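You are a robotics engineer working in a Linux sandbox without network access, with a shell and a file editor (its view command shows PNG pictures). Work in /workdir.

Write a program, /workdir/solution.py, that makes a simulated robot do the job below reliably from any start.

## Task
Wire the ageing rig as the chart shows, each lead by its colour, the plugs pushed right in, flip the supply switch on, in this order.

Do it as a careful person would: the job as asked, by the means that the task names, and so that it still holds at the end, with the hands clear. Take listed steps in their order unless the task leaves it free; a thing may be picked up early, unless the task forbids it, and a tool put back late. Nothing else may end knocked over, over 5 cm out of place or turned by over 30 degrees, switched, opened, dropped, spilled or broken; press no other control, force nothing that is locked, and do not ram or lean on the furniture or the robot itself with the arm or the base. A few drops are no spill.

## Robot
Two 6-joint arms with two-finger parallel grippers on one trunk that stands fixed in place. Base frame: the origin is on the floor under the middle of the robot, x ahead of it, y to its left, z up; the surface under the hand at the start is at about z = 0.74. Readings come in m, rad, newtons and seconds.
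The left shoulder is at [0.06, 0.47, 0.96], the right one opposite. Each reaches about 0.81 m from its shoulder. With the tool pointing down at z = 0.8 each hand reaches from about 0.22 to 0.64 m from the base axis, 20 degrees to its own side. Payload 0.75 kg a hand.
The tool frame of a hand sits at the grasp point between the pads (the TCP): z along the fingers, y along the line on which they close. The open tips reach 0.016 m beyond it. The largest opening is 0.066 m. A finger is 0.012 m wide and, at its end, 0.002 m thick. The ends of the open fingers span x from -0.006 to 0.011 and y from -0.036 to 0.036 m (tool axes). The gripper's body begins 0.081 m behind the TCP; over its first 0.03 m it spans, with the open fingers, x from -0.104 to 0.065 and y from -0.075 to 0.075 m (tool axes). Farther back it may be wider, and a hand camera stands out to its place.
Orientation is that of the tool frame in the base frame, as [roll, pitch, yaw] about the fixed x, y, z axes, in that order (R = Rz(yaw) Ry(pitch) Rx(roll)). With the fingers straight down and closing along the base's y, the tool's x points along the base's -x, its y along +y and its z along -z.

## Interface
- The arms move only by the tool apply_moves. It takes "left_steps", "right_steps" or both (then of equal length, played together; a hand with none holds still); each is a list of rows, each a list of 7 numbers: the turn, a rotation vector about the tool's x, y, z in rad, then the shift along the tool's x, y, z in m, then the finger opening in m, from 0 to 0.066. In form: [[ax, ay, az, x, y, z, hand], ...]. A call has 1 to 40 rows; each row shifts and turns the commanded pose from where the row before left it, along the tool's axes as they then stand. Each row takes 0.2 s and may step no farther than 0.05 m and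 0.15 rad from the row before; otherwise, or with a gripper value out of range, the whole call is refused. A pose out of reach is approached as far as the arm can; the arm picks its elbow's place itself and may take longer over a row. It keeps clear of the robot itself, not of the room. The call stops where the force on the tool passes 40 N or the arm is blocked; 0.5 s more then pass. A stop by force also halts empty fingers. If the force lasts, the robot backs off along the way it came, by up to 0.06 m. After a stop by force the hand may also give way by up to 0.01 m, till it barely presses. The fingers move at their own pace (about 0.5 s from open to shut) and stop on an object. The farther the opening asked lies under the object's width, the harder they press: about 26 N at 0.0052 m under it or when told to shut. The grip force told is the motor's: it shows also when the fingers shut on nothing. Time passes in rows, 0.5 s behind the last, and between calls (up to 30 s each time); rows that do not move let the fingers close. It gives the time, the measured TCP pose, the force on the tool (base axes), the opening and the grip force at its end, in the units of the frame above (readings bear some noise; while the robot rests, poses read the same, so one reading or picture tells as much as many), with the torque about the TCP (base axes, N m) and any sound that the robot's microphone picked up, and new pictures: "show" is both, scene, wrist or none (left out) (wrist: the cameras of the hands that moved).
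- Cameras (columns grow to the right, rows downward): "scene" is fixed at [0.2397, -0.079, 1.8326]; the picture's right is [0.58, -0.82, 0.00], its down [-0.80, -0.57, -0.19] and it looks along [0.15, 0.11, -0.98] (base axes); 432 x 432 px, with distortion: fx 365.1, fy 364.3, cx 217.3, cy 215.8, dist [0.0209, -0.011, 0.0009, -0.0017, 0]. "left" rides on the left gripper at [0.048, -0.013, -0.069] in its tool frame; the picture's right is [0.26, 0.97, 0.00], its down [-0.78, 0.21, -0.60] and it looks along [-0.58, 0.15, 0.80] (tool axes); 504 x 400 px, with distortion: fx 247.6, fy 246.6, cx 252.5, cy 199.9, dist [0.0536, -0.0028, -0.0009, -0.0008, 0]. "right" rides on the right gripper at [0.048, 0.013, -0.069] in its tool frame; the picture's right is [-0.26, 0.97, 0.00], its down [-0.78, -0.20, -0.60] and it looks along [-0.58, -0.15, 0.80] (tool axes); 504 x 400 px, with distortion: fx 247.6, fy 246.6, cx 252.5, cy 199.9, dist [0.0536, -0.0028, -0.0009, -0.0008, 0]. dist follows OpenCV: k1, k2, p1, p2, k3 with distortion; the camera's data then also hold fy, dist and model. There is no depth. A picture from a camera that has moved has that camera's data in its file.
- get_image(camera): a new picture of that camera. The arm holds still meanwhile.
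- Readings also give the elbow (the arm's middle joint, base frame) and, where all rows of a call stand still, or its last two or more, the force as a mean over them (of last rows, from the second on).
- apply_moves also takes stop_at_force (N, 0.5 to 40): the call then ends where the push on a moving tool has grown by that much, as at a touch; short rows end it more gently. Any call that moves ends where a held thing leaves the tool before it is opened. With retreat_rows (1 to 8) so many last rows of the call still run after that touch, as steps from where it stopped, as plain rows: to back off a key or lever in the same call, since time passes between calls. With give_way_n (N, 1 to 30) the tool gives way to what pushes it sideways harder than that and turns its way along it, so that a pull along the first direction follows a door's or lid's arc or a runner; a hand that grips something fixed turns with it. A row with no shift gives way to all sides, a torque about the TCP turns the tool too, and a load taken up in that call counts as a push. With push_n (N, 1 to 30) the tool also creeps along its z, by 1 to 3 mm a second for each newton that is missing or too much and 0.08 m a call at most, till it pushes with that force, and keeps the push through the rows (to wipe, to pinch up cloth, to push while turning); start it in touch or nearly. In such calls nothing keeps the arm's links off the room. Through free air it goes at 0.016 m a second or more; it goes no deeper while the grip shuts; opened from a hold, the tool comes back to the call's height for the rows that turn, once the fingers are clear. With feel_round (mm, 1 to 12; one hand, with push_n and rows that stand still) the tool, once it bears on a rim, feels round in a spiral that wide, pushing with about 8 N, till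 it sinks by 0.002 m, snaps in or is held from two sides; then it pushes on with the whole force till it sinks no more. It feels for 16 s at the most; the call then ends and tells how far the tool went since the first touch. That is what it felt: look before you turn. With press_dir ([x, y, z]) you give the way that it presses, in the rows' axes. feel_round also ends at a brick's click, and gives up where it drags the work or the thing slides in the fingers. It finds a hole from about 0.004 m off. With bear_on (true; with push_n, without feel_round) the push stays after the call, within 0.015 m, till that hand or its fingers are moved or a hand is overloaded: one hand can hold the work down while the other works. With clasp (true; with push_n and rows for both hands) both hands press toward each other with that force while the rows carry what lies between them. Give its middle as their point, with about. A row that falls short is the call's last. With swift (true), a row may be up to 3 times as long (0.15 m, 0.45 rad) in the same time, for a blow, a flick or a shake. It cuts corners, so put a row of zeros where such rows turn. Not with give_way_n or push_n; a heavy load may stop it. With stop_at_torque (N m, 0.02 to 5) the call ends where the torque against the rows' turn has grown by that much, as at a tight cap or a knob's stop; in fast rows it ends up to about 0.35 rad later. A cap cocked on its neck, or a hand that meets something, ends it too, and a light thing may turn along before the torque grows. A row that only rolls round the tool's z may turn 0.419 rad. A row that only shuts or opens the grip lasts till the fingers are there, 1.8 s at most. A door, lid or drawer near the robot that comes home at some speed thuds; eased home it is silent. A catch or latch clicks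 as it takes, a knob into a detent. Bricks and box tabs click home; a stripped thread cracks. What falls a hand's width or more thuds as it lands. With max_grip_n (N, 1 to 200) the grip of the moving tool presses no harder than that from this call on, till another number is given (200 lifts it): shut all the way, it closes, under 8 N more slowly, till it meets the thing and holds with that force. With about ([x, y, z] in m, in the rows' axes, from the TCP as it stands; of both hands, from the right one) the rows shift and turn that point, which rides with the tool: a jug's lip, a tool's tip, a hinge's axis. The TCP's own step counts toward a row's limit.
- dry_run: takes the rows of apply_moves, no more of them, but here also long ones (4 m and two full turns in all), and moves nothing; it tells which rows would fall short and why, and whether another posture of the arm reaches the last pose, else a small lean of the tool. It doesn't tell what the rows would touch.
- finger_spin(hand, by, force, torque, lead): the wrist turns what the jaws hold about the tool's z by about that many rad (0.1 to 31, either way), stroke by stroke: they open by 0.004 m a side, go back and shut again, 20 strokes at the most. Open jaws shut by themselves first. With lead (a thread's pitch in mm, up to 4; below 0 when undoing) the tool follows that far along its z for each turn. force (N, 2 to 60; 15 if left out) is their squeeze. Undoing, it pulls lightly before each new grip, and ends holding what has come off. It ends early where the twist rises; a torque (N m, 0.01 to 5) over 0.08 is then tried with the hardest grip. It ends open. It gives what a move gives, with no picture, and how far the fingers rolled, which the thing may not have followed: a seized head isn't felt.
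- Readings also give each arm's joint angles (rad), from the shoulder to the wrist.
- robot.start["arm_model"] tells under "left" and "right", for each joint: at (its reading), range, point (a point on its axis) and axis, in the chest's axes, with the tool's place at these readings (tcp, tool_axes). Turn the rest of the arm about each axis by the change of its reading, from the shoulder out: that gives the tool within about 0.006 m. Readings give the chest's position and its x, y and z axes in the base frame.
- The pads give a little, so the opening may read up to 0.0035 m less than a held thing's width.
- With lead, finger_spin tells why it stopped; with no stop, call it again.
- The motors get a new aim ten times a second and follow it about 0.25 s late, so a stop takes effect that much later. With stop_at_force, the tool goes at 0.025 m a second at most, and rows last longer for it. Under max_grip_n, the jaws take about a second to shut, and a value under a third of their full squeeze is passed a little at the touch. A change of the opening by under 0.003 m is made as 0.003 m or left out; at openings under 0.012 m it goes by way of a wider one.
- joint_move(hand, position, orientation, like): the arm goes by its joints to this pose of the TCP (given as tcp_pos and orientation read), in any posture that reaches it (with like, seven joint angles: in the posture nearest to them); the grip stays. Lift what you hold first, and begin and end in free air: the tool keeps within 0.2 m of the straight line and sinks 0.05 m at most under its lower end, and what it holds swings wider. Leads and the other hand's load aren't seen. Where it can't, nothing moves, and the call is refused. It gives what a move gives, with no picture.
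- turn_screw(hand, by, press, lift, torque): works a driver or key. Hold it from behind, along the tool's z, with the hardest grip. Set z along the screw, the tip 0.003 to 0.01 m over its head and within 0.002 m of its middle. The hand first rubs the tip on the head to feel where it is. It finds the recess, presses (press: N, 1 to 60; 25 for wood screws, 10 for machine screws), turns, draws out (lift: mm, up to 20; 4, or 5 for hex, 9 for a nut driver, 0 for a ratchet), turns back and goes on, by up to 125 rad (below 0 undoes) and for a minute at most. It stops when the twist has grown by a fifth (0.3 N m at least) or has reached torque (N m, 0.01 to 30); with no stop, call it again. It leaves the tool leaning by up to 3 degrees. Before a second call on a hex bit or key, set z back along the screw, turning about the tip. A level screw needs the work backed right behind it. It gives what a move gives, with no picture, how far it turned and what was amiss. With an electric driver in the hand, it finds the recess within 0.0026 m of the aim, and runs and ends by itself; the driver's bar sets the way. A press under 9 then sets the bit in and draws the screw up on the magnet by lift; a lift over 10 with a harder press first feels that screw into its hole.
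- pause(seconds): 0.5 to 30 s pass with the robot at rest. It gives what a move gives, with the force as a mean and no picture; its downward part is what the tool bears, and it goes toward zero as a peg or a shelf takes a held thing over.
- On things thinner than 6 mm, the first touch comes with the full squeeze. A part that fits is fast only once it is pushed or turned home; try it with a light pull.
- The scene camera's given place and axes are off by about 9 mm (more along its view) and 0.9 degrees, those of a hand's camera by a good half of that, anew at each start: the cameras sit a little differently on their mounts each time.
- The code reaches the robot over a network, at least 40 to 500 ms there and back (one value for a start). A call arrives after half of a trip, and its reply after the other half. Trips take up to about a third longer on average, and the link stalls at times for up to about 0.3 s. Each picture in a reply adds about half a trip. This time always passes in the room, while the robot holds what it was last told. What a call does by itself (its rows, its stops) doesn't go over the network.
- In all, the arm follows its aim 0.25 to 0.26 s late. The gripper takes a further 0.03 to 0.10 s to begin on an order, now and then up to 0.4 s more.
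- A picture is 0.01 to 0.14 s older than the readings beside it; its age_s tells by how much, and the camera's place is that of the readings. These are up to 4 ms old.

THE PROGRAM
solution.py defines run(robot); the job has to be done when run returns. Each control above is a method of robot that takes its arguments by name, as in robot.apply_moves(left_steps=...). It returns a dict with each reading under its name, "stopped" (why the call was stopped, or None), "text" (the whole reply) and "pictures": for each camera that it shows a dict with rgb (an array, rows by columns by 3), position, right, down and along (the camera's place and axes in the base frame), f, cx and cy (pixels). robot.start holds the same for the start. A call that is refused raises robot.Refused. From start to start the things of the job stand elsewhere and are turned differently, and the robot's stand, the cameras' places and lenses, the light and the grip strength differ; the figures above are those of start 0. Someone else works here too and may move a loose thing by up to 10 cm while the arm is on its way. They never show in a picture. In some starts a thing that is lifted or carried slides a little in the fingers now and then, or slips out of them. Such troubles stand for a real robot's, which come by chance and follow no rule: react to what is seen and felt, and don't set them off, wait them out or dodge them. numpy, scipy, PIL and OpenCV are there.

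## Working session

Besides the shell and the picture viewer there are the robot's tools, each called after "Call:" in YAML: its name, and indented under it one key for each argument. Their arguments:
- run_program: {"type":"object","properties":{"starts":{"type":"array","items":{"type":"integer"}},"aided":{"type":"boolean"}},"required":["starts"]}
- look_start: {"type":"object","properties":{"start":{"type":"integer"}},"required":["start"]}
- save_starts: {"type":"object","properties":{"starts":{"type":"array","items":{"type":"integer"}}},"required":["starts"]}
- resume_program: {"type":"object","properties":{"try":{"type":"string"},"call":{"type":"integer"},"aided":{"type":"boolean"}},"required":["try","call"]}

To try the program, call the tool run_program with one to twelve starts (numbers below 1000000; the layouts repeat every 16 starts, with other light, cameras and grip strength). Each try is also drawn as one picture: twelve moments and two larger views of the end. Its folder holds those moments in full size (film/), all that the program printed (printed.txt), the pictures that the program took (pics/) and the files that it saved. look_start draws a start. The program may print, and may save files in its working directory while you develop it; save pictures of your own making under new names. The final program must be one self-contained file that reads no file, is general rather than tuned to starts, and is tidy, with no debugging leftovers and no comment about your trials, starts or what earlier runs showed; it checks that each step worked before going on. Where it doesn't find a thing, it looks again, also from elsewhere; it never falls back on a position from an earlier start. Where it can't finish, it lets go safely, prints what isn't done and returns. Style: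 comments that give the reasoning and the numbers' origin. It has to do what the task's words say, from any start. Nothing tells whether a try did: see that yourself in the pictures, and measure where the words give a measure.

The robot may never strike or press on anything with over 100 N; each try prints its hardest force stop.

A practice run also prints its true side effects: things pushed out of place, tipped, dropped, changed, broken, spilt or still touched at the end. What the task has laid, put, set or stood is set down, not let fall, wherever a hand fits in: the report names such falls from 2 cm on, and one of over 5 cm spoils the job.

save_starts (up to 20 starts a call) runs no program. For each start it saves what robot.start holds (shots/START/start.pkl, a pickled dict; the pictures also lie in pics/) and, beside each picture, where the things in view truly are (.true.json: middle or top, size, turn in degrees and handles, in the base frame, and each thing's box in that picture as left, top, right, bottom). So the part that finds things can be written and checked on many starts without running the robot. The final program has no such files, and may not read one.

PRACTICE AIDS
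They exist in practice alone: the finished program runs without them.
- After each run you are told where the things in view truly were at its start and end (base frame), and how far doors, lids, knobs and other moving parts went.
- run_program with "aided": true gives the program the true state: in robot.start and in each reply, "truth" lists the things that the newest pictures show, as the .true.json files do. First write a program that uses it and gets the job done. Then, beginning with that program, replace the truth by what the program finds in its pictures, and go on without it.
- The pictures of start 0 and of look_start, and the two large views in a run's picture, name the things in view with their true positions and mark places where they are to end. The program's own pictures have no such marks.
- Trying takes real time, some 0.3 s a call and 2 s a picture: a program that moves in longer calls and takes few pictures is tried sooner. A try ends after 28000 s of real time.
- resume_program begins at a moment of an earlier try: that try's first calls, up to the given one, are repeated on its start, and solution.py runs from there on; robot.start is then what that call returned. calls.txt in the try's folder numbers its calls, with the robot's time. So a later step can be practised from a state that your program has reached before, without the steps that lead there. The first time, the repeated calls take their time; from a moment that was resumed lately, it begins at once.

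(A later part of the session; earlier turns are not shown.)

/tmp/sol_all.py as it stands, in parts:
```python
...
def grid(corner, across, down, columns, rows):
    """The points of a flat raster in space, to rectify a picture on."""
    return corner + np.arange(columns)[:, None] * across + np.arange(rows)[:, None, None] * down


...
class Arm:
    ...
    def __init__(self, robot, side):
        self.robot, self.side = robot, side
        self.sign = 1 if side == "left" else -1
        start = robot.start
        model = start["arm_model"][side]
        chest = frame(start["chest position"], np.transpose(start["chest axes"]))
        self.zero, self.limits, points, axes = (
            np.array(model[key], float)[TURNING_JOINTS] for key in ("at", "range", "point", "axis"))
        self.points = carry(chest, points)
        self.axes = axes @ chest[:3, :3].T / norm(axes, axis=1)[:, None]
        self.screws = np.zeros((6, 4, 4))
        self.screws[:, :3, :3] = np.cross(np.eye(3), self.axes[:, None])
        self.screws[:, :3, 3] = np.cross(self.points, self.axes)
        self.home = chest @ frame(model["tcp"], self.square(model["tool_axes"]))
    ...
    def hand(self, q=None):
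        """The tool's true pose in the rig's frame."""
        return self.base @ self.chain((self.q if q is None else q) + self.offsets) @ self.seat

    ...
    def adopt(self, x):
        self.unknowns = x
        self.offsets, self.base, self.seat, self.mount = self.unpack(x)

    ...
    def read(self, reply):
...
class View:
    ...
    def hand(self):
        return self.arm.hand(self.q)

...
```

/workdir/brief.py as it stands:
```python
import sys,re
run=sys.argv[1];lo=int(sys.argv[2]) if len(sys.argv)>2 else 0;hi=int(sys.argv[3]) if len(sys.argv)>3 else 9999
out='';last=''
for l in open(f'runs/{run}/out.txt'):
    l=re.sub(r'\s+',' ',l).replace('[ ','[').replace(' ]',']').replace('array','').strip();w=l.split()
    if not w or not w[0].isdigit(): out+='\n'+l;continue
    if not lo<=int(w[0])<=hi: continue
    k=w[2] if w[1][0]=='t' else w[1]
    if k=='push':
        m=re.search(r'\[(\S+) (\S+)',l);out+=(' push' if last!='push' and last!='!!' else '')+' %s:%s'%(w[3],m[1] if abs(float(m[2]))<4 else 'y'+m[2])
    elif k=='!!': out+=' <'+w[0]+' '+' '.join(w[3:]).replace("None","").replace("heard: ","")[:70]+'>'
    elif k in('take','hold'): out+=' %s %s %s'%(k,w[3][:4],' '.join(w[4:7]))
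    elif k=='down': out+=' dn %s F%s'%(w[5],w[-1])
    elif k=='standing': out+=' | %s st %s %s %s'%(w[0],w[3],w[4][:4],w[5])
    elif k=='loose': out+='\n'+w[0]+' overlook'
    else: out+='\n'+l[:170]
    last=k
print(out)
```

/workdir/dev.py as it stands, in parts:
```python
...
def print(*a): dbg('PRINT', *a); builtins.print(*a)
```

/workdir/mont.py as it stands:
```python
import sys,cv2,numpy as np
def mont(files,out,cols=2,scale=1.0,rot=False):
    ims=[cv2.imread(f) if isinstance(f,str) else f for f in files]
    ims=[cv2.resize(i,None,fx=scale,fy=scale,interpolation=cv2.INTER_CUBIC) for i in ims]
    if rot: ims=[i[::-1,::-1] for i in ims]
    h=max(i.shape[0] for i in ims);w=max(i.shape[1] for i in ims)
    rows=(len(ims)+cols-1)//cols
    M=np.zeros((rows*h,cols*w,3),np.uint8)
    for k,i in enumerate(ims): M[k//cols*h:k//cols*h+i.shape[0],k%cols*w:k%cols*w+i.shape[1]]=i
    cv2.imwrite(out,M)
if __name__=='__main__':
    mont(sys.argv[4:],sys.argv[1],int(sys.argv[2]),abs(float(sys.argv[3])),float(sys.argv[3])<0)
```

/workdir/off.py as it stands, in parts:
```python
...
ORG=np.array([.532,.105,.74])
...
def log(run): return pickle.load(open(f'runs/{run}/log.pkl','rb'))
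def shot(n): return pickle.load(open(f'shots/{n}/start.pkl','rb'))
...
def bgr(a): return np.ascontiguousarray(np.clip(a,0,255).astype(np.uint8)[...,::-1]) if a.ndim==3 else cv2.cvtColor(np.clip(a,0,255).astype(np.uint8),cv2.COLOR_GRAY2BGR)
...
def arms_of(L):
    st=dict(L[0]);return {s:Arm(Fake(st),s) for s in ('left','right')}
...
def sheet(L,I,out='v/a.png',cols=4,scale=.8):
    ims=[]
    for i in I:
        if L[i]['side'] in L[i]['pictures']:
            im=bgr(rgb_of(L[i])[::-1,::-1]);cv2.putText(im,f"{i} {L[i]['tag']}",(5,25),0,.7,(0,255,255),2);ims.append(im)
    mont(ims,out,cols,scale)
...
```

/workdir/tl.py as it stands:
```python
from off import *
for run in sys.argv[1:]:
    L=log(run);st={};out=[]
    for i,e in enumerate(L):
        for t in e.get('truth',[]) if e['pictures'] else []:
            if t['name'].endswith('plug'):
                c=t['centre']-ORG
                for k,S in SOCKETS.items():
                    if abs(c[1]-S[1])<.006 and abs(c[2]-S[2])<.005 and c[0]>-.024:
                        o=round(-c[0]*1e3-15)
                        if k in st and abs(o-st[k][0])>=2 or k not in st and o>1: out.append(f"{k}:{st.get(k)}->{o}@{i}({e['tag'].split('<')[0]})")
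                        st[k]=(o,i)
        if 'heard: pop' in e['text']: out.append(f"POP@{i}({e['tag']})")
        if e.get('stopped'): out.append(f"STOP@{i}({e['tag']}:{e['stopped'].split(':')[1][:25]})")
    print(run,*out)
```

```bash
cd /workdir && cat off.py; ls runs | tail -30
```

```text
"""offline helpers: load src, replay logged replies"""
import pickle,glob,sys,time,copy
src=''.join(open(f).read() for f in sorted(glob.glob('/workdir/src/*.py')))
open('/tmp/sol_all.py','w').write(src)
exec(compile(src,'/tmp/sol_all.py','exec'))
from mont import mont
def note(*a): print(*a)
def keep(*a): pass
np.set_printoptions(precision=4, suppress=True, linewidth=170)
ORG=np.array([.532,.105,.74])
class Fake:
    def __init__(s,start): s.start=start
def log(run): return pickle.load(open(f'runs/{run}/log.pkl','rb'))
def shot(n): return pickle.load(open(f'shots/{n}/start.pkl','rb'))
def view_of(arm,e):
    arm.read(e); return View(arm,e['pictures'][arm.side]['rgb'])
def bgr(a): return np.ascontiguousarray(np.clip(a,0,255).astype(np.uint8)[...,::-1]) if a.ndim==3 else cv2.cvtColor(np.clip(a,0,255).astype(np.uint8),cv2.COLOR_GRAY2BGR)
def log2(run):
    L=log(run)
    return L
def rgb_of(e,cam=None):
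    r=e['pictures'][cam or e['side']]['rgb']
    return r if r.ndim==3 else cv2.imdecode(r,1)
def arms_of(L):
    st=dict(L[0]);return {s:Arm(Fake(st),s) for s in ('left','right')}
def view_at(L,A,i,cal=None):
    e=L[i];a=A[e['side']];c=L[i if cal is None else cal]['cal'][a.side]
    a.origin=c[0];a.adopt(c[1]);a.read(e);return View(a,rgb_of(e))
def sheet(L,I,out='v/a.png',cols=4,scale=.8):
    ims=[]
    for i in I:
        if L[i]['side'] in L[i]['pictures']:
            im=bgr(rgb_of(L[i])[::-1,::-1]);cv2.putText(im,f"{i} {L[i]['tag']}",(5,25),0,.7,(0,255,255),2);ims.append(im)
    mont(ims,out,cols,scale)
PAL=np.array([[0,0,255],[0,220,255],[0,200,0],[255,60,0],[255,255,255],[110,110,110],[0,0,0]],np.uint8)
def plot_around(a,size=400,R=.13):
    a=a if isinstance(a,dict) else vars(a)
    im=np.full((size,size,3),60,np.uint8);c=a['plug'][:3,3];k=size/2/R
    px=lambda p:(int(size/2-(p[1]-c[1])*k),int(size/2-(p[0]-c[0])*k))
    cv2.line(im,px([0,1]),px([0,-1]),(200,200,200))
    for n,p in SOCKETS.items(): cv2.putText(im,n,px(p),0,.5,(255,255,255))
    for p in a['others']: cv2.circle(im,px(p),1,cv2.applyColorMap(np.uint8([[np.clip(p[2]*5000+30,0,255)]]),cv2.COLORMAP_JET)[0,0].tolist(),-1)
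    cv2.polylines(im,[cv2.convexHull(np.array([px(p) for p in carry(a['plug'],np.r_[BODY,SLEEVE])]))],True,(255,255,255))
    for t in a['tail']: cv2.circle(im,px(t[:3,3]),2,(255,255,255))
    return im
003_start1
003_start19
004_start19
005_start1
005_start19
005_start2
005_start4
006_start1
006_start11
006_start13
006_start4
006_start6
006_start9
007_start1
007_start4
007_start9
008_start1
008_start2
008_start3
008_start5
008_start6
008_start8
009_start1
009_start12
009_start14
009_start2
009_start4
009_start5
009_start7
009_start8
```

```bash
cd /workdir && python3 brief.py 009_start7 | cut -c1-420; python3 tl.py 009_start7
```

```text
16 overlook
31 overlook
34 t90 connect 3 right [-0.059 -0.156 0.007] -24.0538 0.5107 0.024 11 take 0.63 [0.3 0.1 0. dn 0.4 F3.2] hold 0.60 [-0.1 -0.3 1.4 push 1.5:-8.9 5:-7.3 10:-4.8 15:-3.4 <50  ['snap']> 19:0.5 | 54 st 3 0.40 [1.4
58 t137 connect 2 left [-0.057 0.009 0.007] -9.0844 0.4514 0.024 11 take 0.61 [-0.2 0. 0. dn -0.4 F3.5] hold 0.60 [-0.3 0.5 0.8 push 1.5:-9. 5:-6.9 10:-5. <74  ['snap']> 15:-0.4 | 78 st 2 0.57 [1.4
82 t182 connect 4 right [-0.049 -0.367 0.007] -27.438 0.5202 0.024 12 take 0.62 [0. 0.2 0. dn -0.4 F-4.4] hold 0.66 [-0.2 -0.1 0.8 push 1.5:-9.2 5:-7.6 10:-5.7 15:-4. <99  ['snap']> 19:0.7 | 103 st 4 0.62 [2.
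106 t225 connect B right [-0.136 -0.314 0.007] 18.9851 0.5481 0.024 12 take 0.65 [-0. 0.3 0. dn 0.3 F3.4] hold 0.66 [-0.2 -0.1 1. push 1.5:-8.8 5:-6.5 10:-4.7 15:-1.4 <122  ['snap']> 19:0.6 | 126 st B 0.53 [1.3
129 t266 connect C right [-0.061 -0.448 0.007] -75.8179 0.5208 0.0134 14
129 t266 aside (0.0007, 0.006) 0.024 [-0.008 0.032 0. 0. 0. 0.026] [-0.07 -0.41 0.007] -40.0 take 0.61 [-0.1 -0.5 0. dn 1.1 F7.4]
143 t294 connect C right [-0.068 -0.413 0.007] -43.435 0.5078 0.024 12 take 0.64 [0.3 -0.6 0. dn 0.2 F2.9] hold 0.64 [0.1 -0.2 1.5 push 1.5:-8. 5:-5.9 10:-3.3 15:-2.6 <160  ['snap']> 19:1.3 | 164 st C 0.52 [1.8
167 t339 connect A right [-0.071 -0.077 0.007] 18.479 0.4061 0.0162 11
167 t339 aside (0.0095, 0.0135) 0.0219 [0. 0. 0. 0. 0. 0.] [-0.07 -0.05 0.007] 20.0 take 0.52 [-0.3 -0.1 0. dn 0.1 F5.7]
181 t365 connect A right [-0.068 -0.052 0.007] 28.0703 0.459 0.024 14 take 0.62 [-0.3 -0.2 0. dn -0.2 F-4.4] hold 0.64 [-0. -0. 0.6 push 1.5:-9.1 5:-7.7 10:-5.1 15:-3.9 <198  ['snap']> 19:0.5 | 202 st A 0.49 [1.1
205 t410 connect 1 right [-0.153 -0.231 0.007] 32.9439 0.4442 0.0021 14
205 t410 aside (0.0007, 0.006) 0.0182 [-0.028 -0.019 0. 0. 0. 0.033] [-0.175 -0.185 0.007] 40.0 take 0.59 [-0.8 -0.3 0. dn 2.1 F5.1]
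219 t437 connect 1 right [-0.171 -0.186 0.007] 52.0586 0.472 0.0135 14
219 t437 aside (0.0007, 0.006) 0.0163 [-0.021 -0.027 0. 0. 0. 0.039] [-0.205 -0.14 0.007] 60.0 take 0.53 [-0.2 0.6 0. dn 1.4 F14.4]
233 t465 connect 1 right [-0.217 -0.14 0.007] 84.0703 0.5382 0.024 14 take 0.65 [-1. 0.8 0. dn 0.5 F8.7] hold 0.66 [0.2 -0.5 0.9 push 1.5:-9.2 5:-8.1 10:-7. 15:-4.8 <250  ['snap']> 19:0.4 | 254 st 1 0.60 [1.1
257 t510 connect D right [-0.072 -0.164 0.007] -7.3807 0.3975 -0.0013 10
257 t510 aside (0.0007, 0.006) 0.013 [-0.033 0.004 0. 0. 0. -0.03] [-0.085 -0.125 0.007] 60.0 take 0.48 [1.4 -0.1 0. dn 1. F5.]
271 t538 connect D right [-0.079 -0.148 0.007] -151.4979 0.3096 -0.0037 5
271 t538 aside (0.0007, 0.006) 0.013 [0.028 0.01 0. 0. 0. -0.461] [-0.115 -0.26 0.007] -60.0 take 0.19 [3.2 0.3 0. dn 85.2 F3.2]
277 PRINT blue lead to D: the fingers shut to 0.0 mm
282 t564 connect D right [-0.081 -0.149 0.007] -150.3728 0.2789 -0.0043 6
282 t564 aside (0.0007, 0.006) 0.024 [0.04 0.01 0. 0. 0. -0.533] [-0.13 -0.14 0.007] -60.0 take 0.12 [0.3 0.3 0. dn 89.2 F0.7]
288 PRINT blue lead to D: the fingers shut to 0.0 mm
293 t590 connect D right [-0.066 -0.143 0.007] 14.2821 0.3592 -0.0049 9
293 t590 aside (0.0007, 0.006) 0.015 [-0.033 -0.009 0. 0. 0. -0.] [-0.085 -0.125 0.007] 60.0 take 0.55 [-0.3 0.394 0. dn 0.8 F5.2]
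307 t618 connect D right [-0.069 -0.138 0.007] 21.663 0.4395 -0.0017 14
307 t618 aside (0.0007, 0.006) 0.0143 [-0.032 -0.012 0. 0. 0. -0.019] [-0.085 -0.11 0.007] 60.0 take 0.58 [0.3 0.3 0. dn 1.7 F3.1]
321 t645 connect D right [-0.074 -0.112 0.007] 37.2924 0.5273 0.0112 14
321 t645 aside (0.0095, 0.0135) 0.0189 [0. 0. 0. 0. 0. 0.] [-0.07 -0.095 0.007] 40.0 take 0.65 [-0.4 0.2 0. dn -0.4 F4.6]
335 t671 connect D right [-0.07 -0.093 0.007] 42.4425 0.5237 0.024 14 take 0.65 [-0.414 0.077 0. dn -0.6 F-4.3] hold 0.61 [-0.1 0.1 1.1 push 1.5:-9.2 5:-7.3 10:-4.4 15:-3.1 <352  ['snap']> 19:0.9 | 356 st D 0.52 [1.4
363 t727 connect IN left [-0.033 -0.032 0.007] 75.9321 0.7051 0.0132 0
363 PRINT white lead to IN: no grip on the plug or its cable is within reach
366 t735 connect OUT left [-0.033 -0.032 0.007] 76.2253 0.6899 0.0116 0
366 PRINT white lead to OUT: no grip on the plug or its cable is within reach
370 t746 connect IN right [-0.079 -0.12 0.007] 106.7046 0.5047 -0.0046 2
370 t746 aside (0.0007, 0.006) 0.013 [0.007 -0.034 0. 0. 0. -0.184] [-0.085 -0.065 0.007] 60.0 take 0.33 [0.8 -3.5 0. dn 0.9 F4.] <382 stopped in row 3 (right hand): the force on the tool passed its limit >
385 t775 connect IN left [-0.096 -0.08 0.007] 75.5468 0.6187 -0.0045 14
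385 t775 aside (0.0007, 0.006) 0.013 [-0.003 -0.029 0. 0. 0. 0.53] [-0.145 -0.095 0.007] 60.0 take 0.71 [-0.8 -0.1 0. dn 108.2 F-4.]
391 PRINT white lead to IN: the fingers shut to 0.0 mm <396 stopped in row 7 (right hand): the force on the tool passed its limit >
397 t797 connect OUT left [-0.027 -0.011 0.007] 57.0965 0.6952 0.0132 0
397 t797 aside (0.0095, 0.0135) 0.017 [0. 0. 0. 0. 0. 0.] [-0.07 -0.005 0.007] 60.0 take 0.76 [-0.4 0.9 0. dn 38.9 F3.5]
403 PRINT white lead to OUT: the fingers shut to 0.0 mm
408 t816 connect IN left [-0.097 -0.08 0.007] 75.1609 0.7272 -0.0048 2
408 t816 aside (0.0007, 0.006) 0.013 [-0.004 -0.031 0. 0. 0. 0.408] [-0.115 -0.08 0.007] 60.0 take 0.66 [0.2 0.6 0. dn 94.6 F-1.4]
414 PRINT white lead to IN: the fingers shut to 0.0 mm
419 t834 connect OUT left [-0.027 -0.01 0.007] 56.8544 0.7282 0.0133 8
419 t834 aside (0.0007, 0.006) 0.013 [-0.025 -0.038 0. 0. 0. 0.003] [-0.07 0.01 0.007] 60.0 take 0.72 [0. 0.2 0. dn 90.9 F-1.7]
425 PRINT white lead to OUT: the fingers shut to 0.0 mm
430 t849 connect IN left [-0.096 -0.078 0.007] 74.6795 0.6468 -0.0043 0
430 t849 aside (0.0095, 0.0135) 0.017 [0. 0. 0. 0. 0. 0.] [-0.1 -0.08 0.007] 40.0 take 0.65 [0.1 -0.3 0. dn 89.7 F-2.7]
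436 PRINT white lead to IN: the fingers shut to 0.0 mm
441 t865 connect OUT left [-0.027 -0.01 0.007] 57.0821 0.7398 0.0132 8
441 t865 aside (0.0007, 0.006) 0.013 [-0.022 -0.033 0. 0. 0. -0.021] [-0.07 0.01 0.007] 60.0 take 0.72 [-0. -0.2 0. dn 89. F-2.2]
447 PRINT white lead to OUT: the fingers shut to 0.0 mm
452 t881 connect IN left [-0.096 -0.078 0.007] 74.3983 0.6857 -0.0022 0
452 t881 aside (0.0095, 0.0135) 0.017 [0. 0. 0. 0. 0. 0.] [-0.1 -0.08 0.007] 40.0 take 0.69 [-0.1 -0.1 0. dn 87.8 F-3.]
458 PRINT white lead to IN: the fingers shut to 0.0 mm
463 t898 connect OUT left [-0.027 -0.01 0.007] 56.9026 0.7307 0.0133 9
463 t898 aside (0.0095, 0.0135) 0.017 [0. 0. 0. 0. 0. 0.] [-0.07 0.025 0.007] 60.0 take 0.73 [-0. 0.1 0. dn 85.9 F-3.7]
469 PRINT white lead to OUT: the fingers shut to 0.0 mm
477 t918 connect IN left [-0.027 -0.01 0.007] 56.9509 0.7511 0.0132 9
477 t918 aside (0.0007, 0.006) 0.013 [-0.022 -0.033 0. 0. 0. -0.031] [-0.07 0.01 0.007] 60.0 take 0.72 [-0. -0.3 0. dn 87.5 F-1.7]
483 PRINT white lead to IN: the fingers shut to 0.0 mm
488 t934 connect OUT left [-0.027 -0.01 0.007] 56.9219 0.7487 0.0132 9
488 t934 aside (0.0007, 0.006) 0.013 [-0.025 -0.038 0. 0. 0. 0.] [-0.07 0.01 0.007] 60.0 take 0.73 [-0.1 0. 0. dn 87.5 F-2.2]
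494 PRINT white lead to OUT: the fingers shut to 0.0 mm
502 t955 connect IN left [-0.026 -0.01 0.007] 57.037 0.742 0.0132 10
502 t955 aside (0.0007, 0.006) 0.013 [-0.025 -0.038 0. 0. 0. -0.019] [-0.07 0.01 0.007] 60.0 take 0.73 [-0.3 -0.1 0. dn 86.4 F-2.]
508 PRINT white lead to IN: the fingers shut to 0.0 mm
513 t971 connect OUT left [-0.027 -0.01 0.007] 56.8958 0.7457 0.0133 10
513 t971 aside (0.0007, 0.006) 0.013 [-0.025 -0.038 0. 0. 0. -0.015] [-0.07 0.01 0.007] 60.0 take 0.74 [0.1 0.2 0. dn 86.6 F-2.9]
519 PRINT white lead to OUT: the fingers shut to 0.0 mm
527 t992 connect IN left [-0.027 -0.01 0.007] 56.9926 0.7484 0.0132 9
527 t992 aside (0.0007, 0.006) 0.013 [-0.025 -0.038 0. 0. 0. -0.049] [-0.07 0.01 0.007] 60.0 take 0.75 [0. 0.1 0. dn 86.7 F-1.6]
533 PRINT white lead to IN: the fingers shut to 0.0 mm
538 t1008 connect OUT left [-0.027 -0.01 0.007] 57.1483 0.7416 0.0132 9
538 t1008 aside (0.0007, 0.006) 0.013 [-0.025 -0.038 0. 0. 0. -0.083] [-0.07 0.01 0.007] 60.0 take 0.74 [-0. -0.1 0. dn 86.4 F-1.7]
544 PRINT white lead to OUT: the fingers shut to 0.0 mm
552 t1028 connect IN left [-0.027 -0.01 0.007] 57.1922 0.7447 0.0132 9
552 t1028 aside (0.0095, 0.0135) 0.017 [0. 0. 0. 0. 0. 0.] [-0.07 0.025 0.007] 60.0 take 0.75 [0.139 -0.128 0. dn 85.9 F-2.2]
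558 PRINT white lead to IN: the fingers shut to 0.0 mm
563 t1044 connect OUT left [-0.027 -0.01 0.007] 56.9257 0.7479 0.0132 9
563 t1044 aside (0.0007, 0.006) 0.013 [-0.025 -0.038 0. 0. 0. -0.031] [-0.07 0.01 0.007] 60.0 take 0.73 [0. -0. 0. dn 86.7 F-3.8]
569 PRINT white lead to OUT: the fingers shut to 0.0 mm
577 t1065 connect IN left [-0.027 -0.01 0.007] 57.0382 0.7577 0.0132 9
577 t1065 aside (0.0007, 0.006) 0.013 [-0.025 -0.038 0. 0. 0. -0.039] [-0.07 0.01 0.007] 60.0 take 0.75 [0. 0. 0. dn 86.7 F-2.]
583 PRINT white lead to IN: the fingers shut to 0.0 mm
588 t1081 connect OUT left [-0.027 -0.01 0.007] 57.108 0.7518 0.0132 9
588 t1081 aside (0.0095, 0.0135) 0.017 [0. 0. 0. 0. 0. 0.] [-0.07 0.025 0.007] 60.0 take 0.74 [0.1 0.1 0. dn 86.2 F-2.6]
594 PRINT white lead to OUT: the fingers shut to 0.0 mm
602 t1102 connect IN left [-0.027 -0.01 0.007] 57.0453 0.7451 0.0132 9
602 t1102 aside (0.0007, 0.006) 0.013 [-0.025 -0.038 0. 0. 0. -0.057] [-0.07 0.01 0.007] 60.0 take 0.73 [-0. -0. 0. dn 85.7 F-2.]
608 PRINT white lead to IN: the fingers shut to 0.0 mm
613 t1119 connect OUT left [-0.027 -0.01 0.007] 57.1581 0.7503 0.0132 9
613 t1119 aside (0.0007, 0.006) 0.013 [-0.025 -0.038 0. 0. 0. -0.041] [-0.07 0.01 0.007] 60.0 take 0.74 [0.1 -0. 0. dn 86.1 F-3.]
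619 PRINT white lead to OUT: the fingers shut to 0.0 mm
627 t1140 connect IN left [-0.027 -0.01 0.007] 56.8892 0.7404 0.0133 9
627 t1140 aside (0.0007, 0.006) 0.013 [-0.025 -0.038 0. 0. 0. -0.015] [-0.07 0.01 0.007] 60.0 take 0.73 [-0. 0. 0. dn 86.2 F-2.8]
633 PRINT white lead to IN: the fingers shut to 0.0 mm
635 PRINT Not finished: too many tries have failed. Sockets not wired: OUT, IN. The supply is not switched on.
009_start7 STOP@382(park<use: the force on the tool pa) STOP@396(survey<connect: the force on the tool pa)
```

```bash
cd /workdir && cat > d1.py <<'E'
from off import *
L=log('009_start7');A=arms_of(L)
print(A['left'].limits, A['right'].limits)
for i in list(range(268,280))+list(range(366,404)):
    e=L[i];a=A[e['side']];c=e['cal'][a.side];a.origin=c[0];a.adopt(c[1]);a.read(e)
    h=a.hand()
    print(i,e['side'][0],e['tag'][:22],len(e['kw'].get(e['side']+'_steps')),a.q.round(2),(h[:3,3]*1e3).round(),h[:3,2].round(2),a.force, (e['stopped'] or '')[:20])
E
python3 d1.py
```

```text
[[-3.0543  3.0543]
 [-1.8151  1.2217]
 [ 0.0349  3.1067]
 [-3.0543  3.0543]
 [-1.8326  2.1991]
 [-3.0543  3.0543]] [[-3.0543  3.0543]
 [-1.8151  1.2217]
 [ 0.0349  3.1067]
 [-3.0543  3.0543]
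 [-1.8326  2.1991]
 [-3.0543  3.0543]]
268 r let_go<lay_down 3 [ 0.82  0.59  1.49  0.11  0.67 -0.23] [-103. -162.  101.] [ 0.2   0.31 -0.93] [ 0.8  1.4 -5. ] 
269 r survey<connect 12 [0.69 0.51 1.54 0.45 0.85 0.4 ] [-111. -197.  128.] [-0.01  0.41 -0.91] [ 9.   8.9 -3.9] 
270 r survey<connect 7 [0.88 0.83 0.86 0.01 1.43 0.92] [-110. -141.  141.] [ 0.    0.01 -1.  ] [-11.8 -14.3  -2. ] 
271 r survey<connect 7 [ 0.99  0.44  1.7  -0.33  0.64  1.28] [-158. -170.  124.] [ 0.37  0.19 -0.91] [ 7.7 11.2 -4.1] 
272 r take<move_aside 30 [ 0.87  0.73  1.19 -0.11  1.    3.05] [ -87. -150.  107.] [ 0.22  0.1  -0.97] [ -8.7 -10.8  -0.3] 
273 r go<lower 9 [ 0.87  0.74  1.18 -0.1   1.    3.06] [ -85. -149.  106.] [ 0.21  0.11 -0.97] [ -9.2 -10.7   0.7] 
274 r go<lower 9 [ 0.86  0.74  1.18 -0.08  1.    3.06] [ -84. -151.  106.] [ 0.2   0.11 -0.97] [-5.8 -6.6  3.3] 
275 r go<lower 9 [ 0.85  0.74  1.18 -0.07  0.99  3.06] [ -82. -151.  103.] [ 0.19  0.12 -0.97] [ -8.9 -10.    1.2] 
276 r go<lower 9 [ 0.85  0.75  1.18 -0.06  0.98  3.06] [ -80. -150.  102.] [ 0.19  0.13 -0.97] [0.7 1.2 3.2] 
277 r shut<take 4 [ 0.85  0.75  1.17 -0.06  0.99  3.06] [ -81. -151.  101.] [ 0.19  0.12 -0.97] [0.4 0.  1.3] 
278 r let_go<attempt 3 [ 0.85  0.75  1.17 -0.06  0.99  3.06] [ -81. -151.  101.] [ 0.19  0.12 -0.97] [-0.6 -1.6  0.5] 
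279 r let_go<attempt 1 [ 0.85  0.75  1.17 -0.06  0.99  3.06] [ -81. -151.  100.] [ 0.19  0.12 -0.97] [-0.5 -1.   0.5] 
366 l survey<connect 7 [ 0.95  0.46  1.67 -0.36  0.66  1.16] [-136.  -26.  125.] [ 0.38 -0.2  -0.91] [  8.3 -11.7  -3.9] 
367 l park<use 9 [ 0.49 -0.08  1.96  0.07  1.51  0.45] [-237.  219.  242.] [-0.24 -0.01 -0.97] [ 6.9 -4.5 -0.2] 
368 r survey<connect 11 [0.67 0.59 1.43 0.42 0.91 0.43] [ -90. -193.  122.] [-0.01  0.39 -0.92] [-8.4 -7.1  2.5] 
369 r survey<connect 7 [0.86 0.91 0.71 0.   1.5  0.9 ] [ -91. -139.  141.] [ 0.02  0.   -1.  ] [-13.2 -15.4  -1.7] 
370 r survey<connect 7 [ 0.96  0.47  1.64 -0.3   0.66  1.22] [-139. -167.  123.] [ 0.37  0.19 -0.91] [ 7.5 10.1 -2.8] 
371 r take<move_aside 19 [ 0.74  0.71  1.38  0.33  0.69 -1.17] [ -75. -159.   74.] [ 0.12  0.39 -0.91] [0.4 0.7 4.4] 
372 r go<lower 4 [ 0.74  0.79  1.38  0.37  0.63 -1.2 ] [ -75. -158.   37.] [ 0.12  0.39 -0.91] [-3.9 -4.   4.7] 
373 r go<lower 2 [ 0.74  0.81  1.38  0.38  0.6  -1.22] [ -75. -158.   23.] [ 0.12  0.39 -0.91] [-3.4 -3.8  5. ] 
374 r go<lower 1 [ 0.74  0.82  1.38  0.39  0.59 -1.23] [ -75. -156.   21.] [ 0.12  0.4  -0.91] [ 1.1 -0.3  4.9] 
375 r go<lower 1 [ 0.74  0.82  1.38  0.38  0.59 -1.21] [ -75. -157.   20.] [ 0.12  0.39 -0.91] [-4.5 -3.2  4. ] 
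376 r shut<take 4 [ 0.74  0.82  1.38  0.38  0.59 -1.21] [ -74. -157.   20.] [ 0.13  0.39 -0.91] [-0.6 -0.3  2.5] 
377 r go<lay_down 8 [ 0.96  0.89  1.22 -0.33  0.7   0.33] [ -95. -110.   22.] [ 0.37  0.15 -0.92] [ -6.7 -17.6   3.8] 
378 r go<lay_down 2 [ 0.98  0.89  1.21 -0.34  0.69  0.36] [-101. -102.   24.] [ 0.37  0.17 -0.91] [ 4.8 -2.5 -2.9] 
379 r go<lay_down 1 [ 0.98  0.89  1.22 -0.33  0.67  0.35] [-103.  -99.   23.] [ 0.37  0.18 -0.91] [ 8.  -2.5  3.1] 
380 r let_go<lay_down 3 [ 0.99  0.89  1.22 -0.33  0.67  0.36] [-105.  -96.   23.] [ 0.37  0.19 -0.91] [  0.9 -10.4   0.9] 
381 r let_go<lay_down 3 [ 0.98  0.79  1.22 -0.29  0.8   0.3 ] [-103. -105.   78.] [ 0.36  0.16 -0.92] [ 18.   10.7 -20.1] 
382 r park<use 12 [ 1.01  0.79  1.2  -0.26  0.85  0.27] [-121.  -94.   84.] [ 0.34  0.16 -0.93] [3.2 5.4 1.4] stopped in row 3 (ri
383 l survey<connect 12 [ 0.82  0.6   1.23 -0.    1.4   0.83] [-138.    4.  160.] [-0.08  0.01 -1.  ] [-10.   16.    2.8] 
384 l survey<connect 7 [0.74 0.57 1.47 0.36 0.91 0.4 ] [-119.  -31.  126.] [-0.02 -0.4  -0.92] [-4.1  4.6  6.5] 
385 l survey<connect 7 [0.78 0.54 1.5  0.26 0.84 0.52] [-122.  -33.  123.] [ 0.06 -0.36 -0.93] [ 7.1 -6.2 -3.1] 
386 l take<move_aside 20 [0.8  0.54 1.51 0.26 0.83 0.53] [-128.  -38.  123.] [ 0.06 -0.37 -0.93] [ 6.  -6.  -2.2] 
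387 l go<lower 17 [0.8  0.54 1.51 0.26 0.83 0.52] [-128.  -38.  124.] [ 0.06 -0.37 -0.93] [-1.5  0.  -3.2] 
388 l go<lower 17 [0.8  0.54 1.51 0.26 0.83 0.52] [-128.  -38.  124.] [ 0.06 -0.37 -0.93] [-0.9  0.6 -3.3] 
389 l go<lower 17 [0.8  0.54 1.51 0.26 0.83 0.53] [-128.  -38.  124.] [ 0.06 -0.37 -0.93] [-2.4  1.4 -4.2] 
390 l go<lower 17 [0.8  0.54 1.51 0.26 0.83 0.53] [-128.  -38.  124.] [ 0.06 -0.37 -0.93] [-1.8  1.3 -4. ] 
391 l shut<take 4 [0.8  0.54 1.51 0.26 0.83 0.53] [-128.  -38.  124.] [ 0.06 -0.37 -0.93] [ 6.9 -7.4 -2.4] 
392 l let_go<attempt 3 [0.8  0.54 1.51 0.26 0.83 0.52] [-131.  -39.  124.] [ 0.05 -0.37 -0.93] [ 3.1 -4.3 -5.8] 
393 l let_go<attempt 1 [0.8  0.54 1.51 0.26 0.83 0.52] [-131.  -39.  125.] [ 0.05 -0.37 -0.93] [-0.5 -0.8 -5.6] 
394 l survey<connect 7 [ 0.84  0.79  0.93 -0.06  1.45  0.79] [-99. -36. 147.] [ 0.    0.01 -1.  ] [-24.1  22.   -3. ] 
395 l survey<connect 7 [0.6  0.49 1.57 0.36 0.84 0.38] [-76.  35. 134.] [ 0.08 -0.4  -0.91] [11.1 -7.4 -3. ] 
396 l survey<connect 7 [ 0.8   0.41  1.75 -0.34  0.64  1.17] [-96.  39. 125.] [ 0.38 -0.15 -0.91] [-3.1  4.4 -0.8] stopped in row 7 (ri
397 l survey<connect 2 [ 0.78  0.41  1.75 -0.33  0.64  1.18] [-90.  45. 125.] [ 0.38 -0.14 -0.91] [-2.8  3.1 -1.5] 
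398 l take<move_aside 11 [ 0.76  0.88  1.03 -0.18  1.11  1.8 ] [-29. -10.  73.] [ 0.19 -0.02 -0.98] [-11.3   9.6   1.4] 
399 l go<lower 4 [ 0.76  0.9   1.03 -0.18  1.07  1.81] [-29. -11.  59.] [ 0.19 -0.03 -0.98] [ 2.  -1.3  3.9] 
400 l go<lower 3 [ 0.76  0.9   1.04 -0.18  1.07  1.81] [-29. -11.  59.] [ 0.19 -0.03 -0.98] [ 1.  -1.2  3.5] 
401 l go<lower 4 [ 0.76  0.9   1.04 -0.18  1.07  1.81] [-29. -11.  58.] [ 0.19 -0.03 -0.98] [ 1.2 -0.4  4.3] 
402 l go<lower 1 [ 0.76  0.9   1.04 -0.18  1.07  1.81] [-29. -10.  58.] [ 0.19 -0.03 -0.98] [0.1 0.  3.5] 
403 l shut<take 4 [ 0.76  0.9   1.04 -0.18  1.06  1.81] [-29. -10.  56.] [ 0.19 -0.02 -0.98] [ 3.2 -3.   2.2] 
```

```bash
cd /workdir && python3 -c "
from off import *
L=log('009_start7')
sheet(L,[14,15,16,28,29,30,368,369,370,371,383,384,385,394,395,398],'v/a.png',4,.9)"
```

```text
(no output)
```

View /workdir/v/a.png

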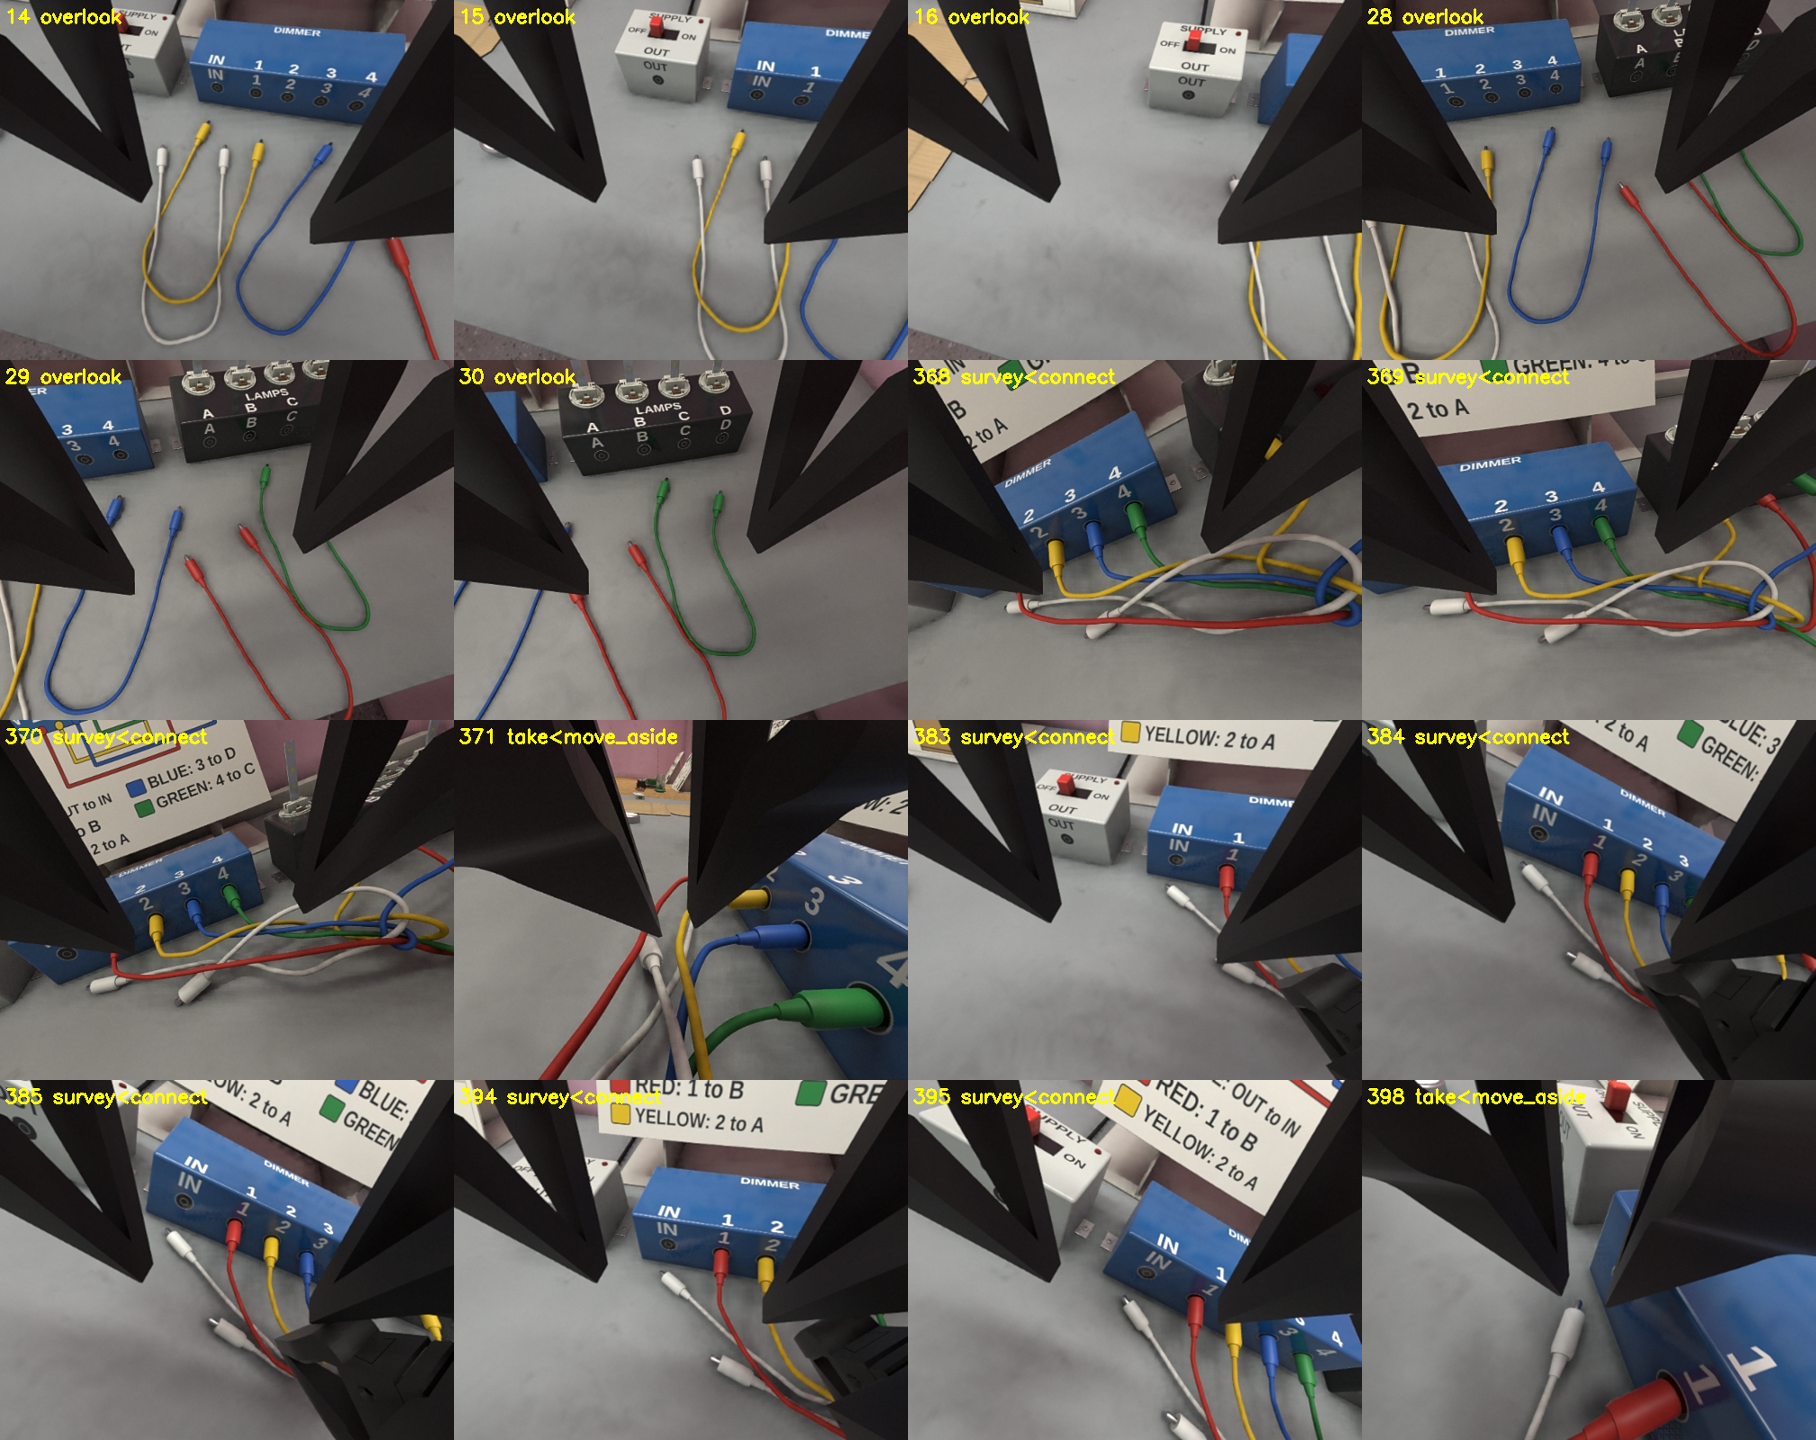

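```bash
cd /workdir && cat > lay.py <<'E'
from off import *
import json
ims=[]
for n in range(16):
    s=shot(n)
    P=grid(ORG+np.array([0.03,0.22,0.004]),-0.0012*Y,-0.0012*X,670,300)
    acc=np.zeros(P.shape);w=np.zeros(P.shape[:2])
    for cam in ('scene','left','right'):
        p=s['pictures'][cam];R=np.array([p['right'],p['down'],p['along']]);c=(P-p['position'])@R.T
        x=c[...,0]/c[...,2];y=c[...,1]/c[...,2];r=x*x+y*y;k=1+p['dist'][0]*r+p['dist'][1]*r*r
        px=np.stack([x*k*p['f']+p['cx'],y*k*p['fy']+p['cy']],-1).astype(np.float32)
        im=cv2.remap(np.asarray(p['rgb']),px,None,cv2.INTER_CUBIC)
        ok=cv2.erode((im.max(2)>55).astype(np.uint8),np.ones((3,3)))>0
        if cam=='scene': ok[:]=True
        acc[ok]=im[ok]
    im=bgr(acc);cv2.putText(im,str(n),(5,30),0,1,(255,0,255),2);ims.append(im)
mont(ims,'v/a.png',3,1)
E
python3 lay.py
```

```text
(no output)
```

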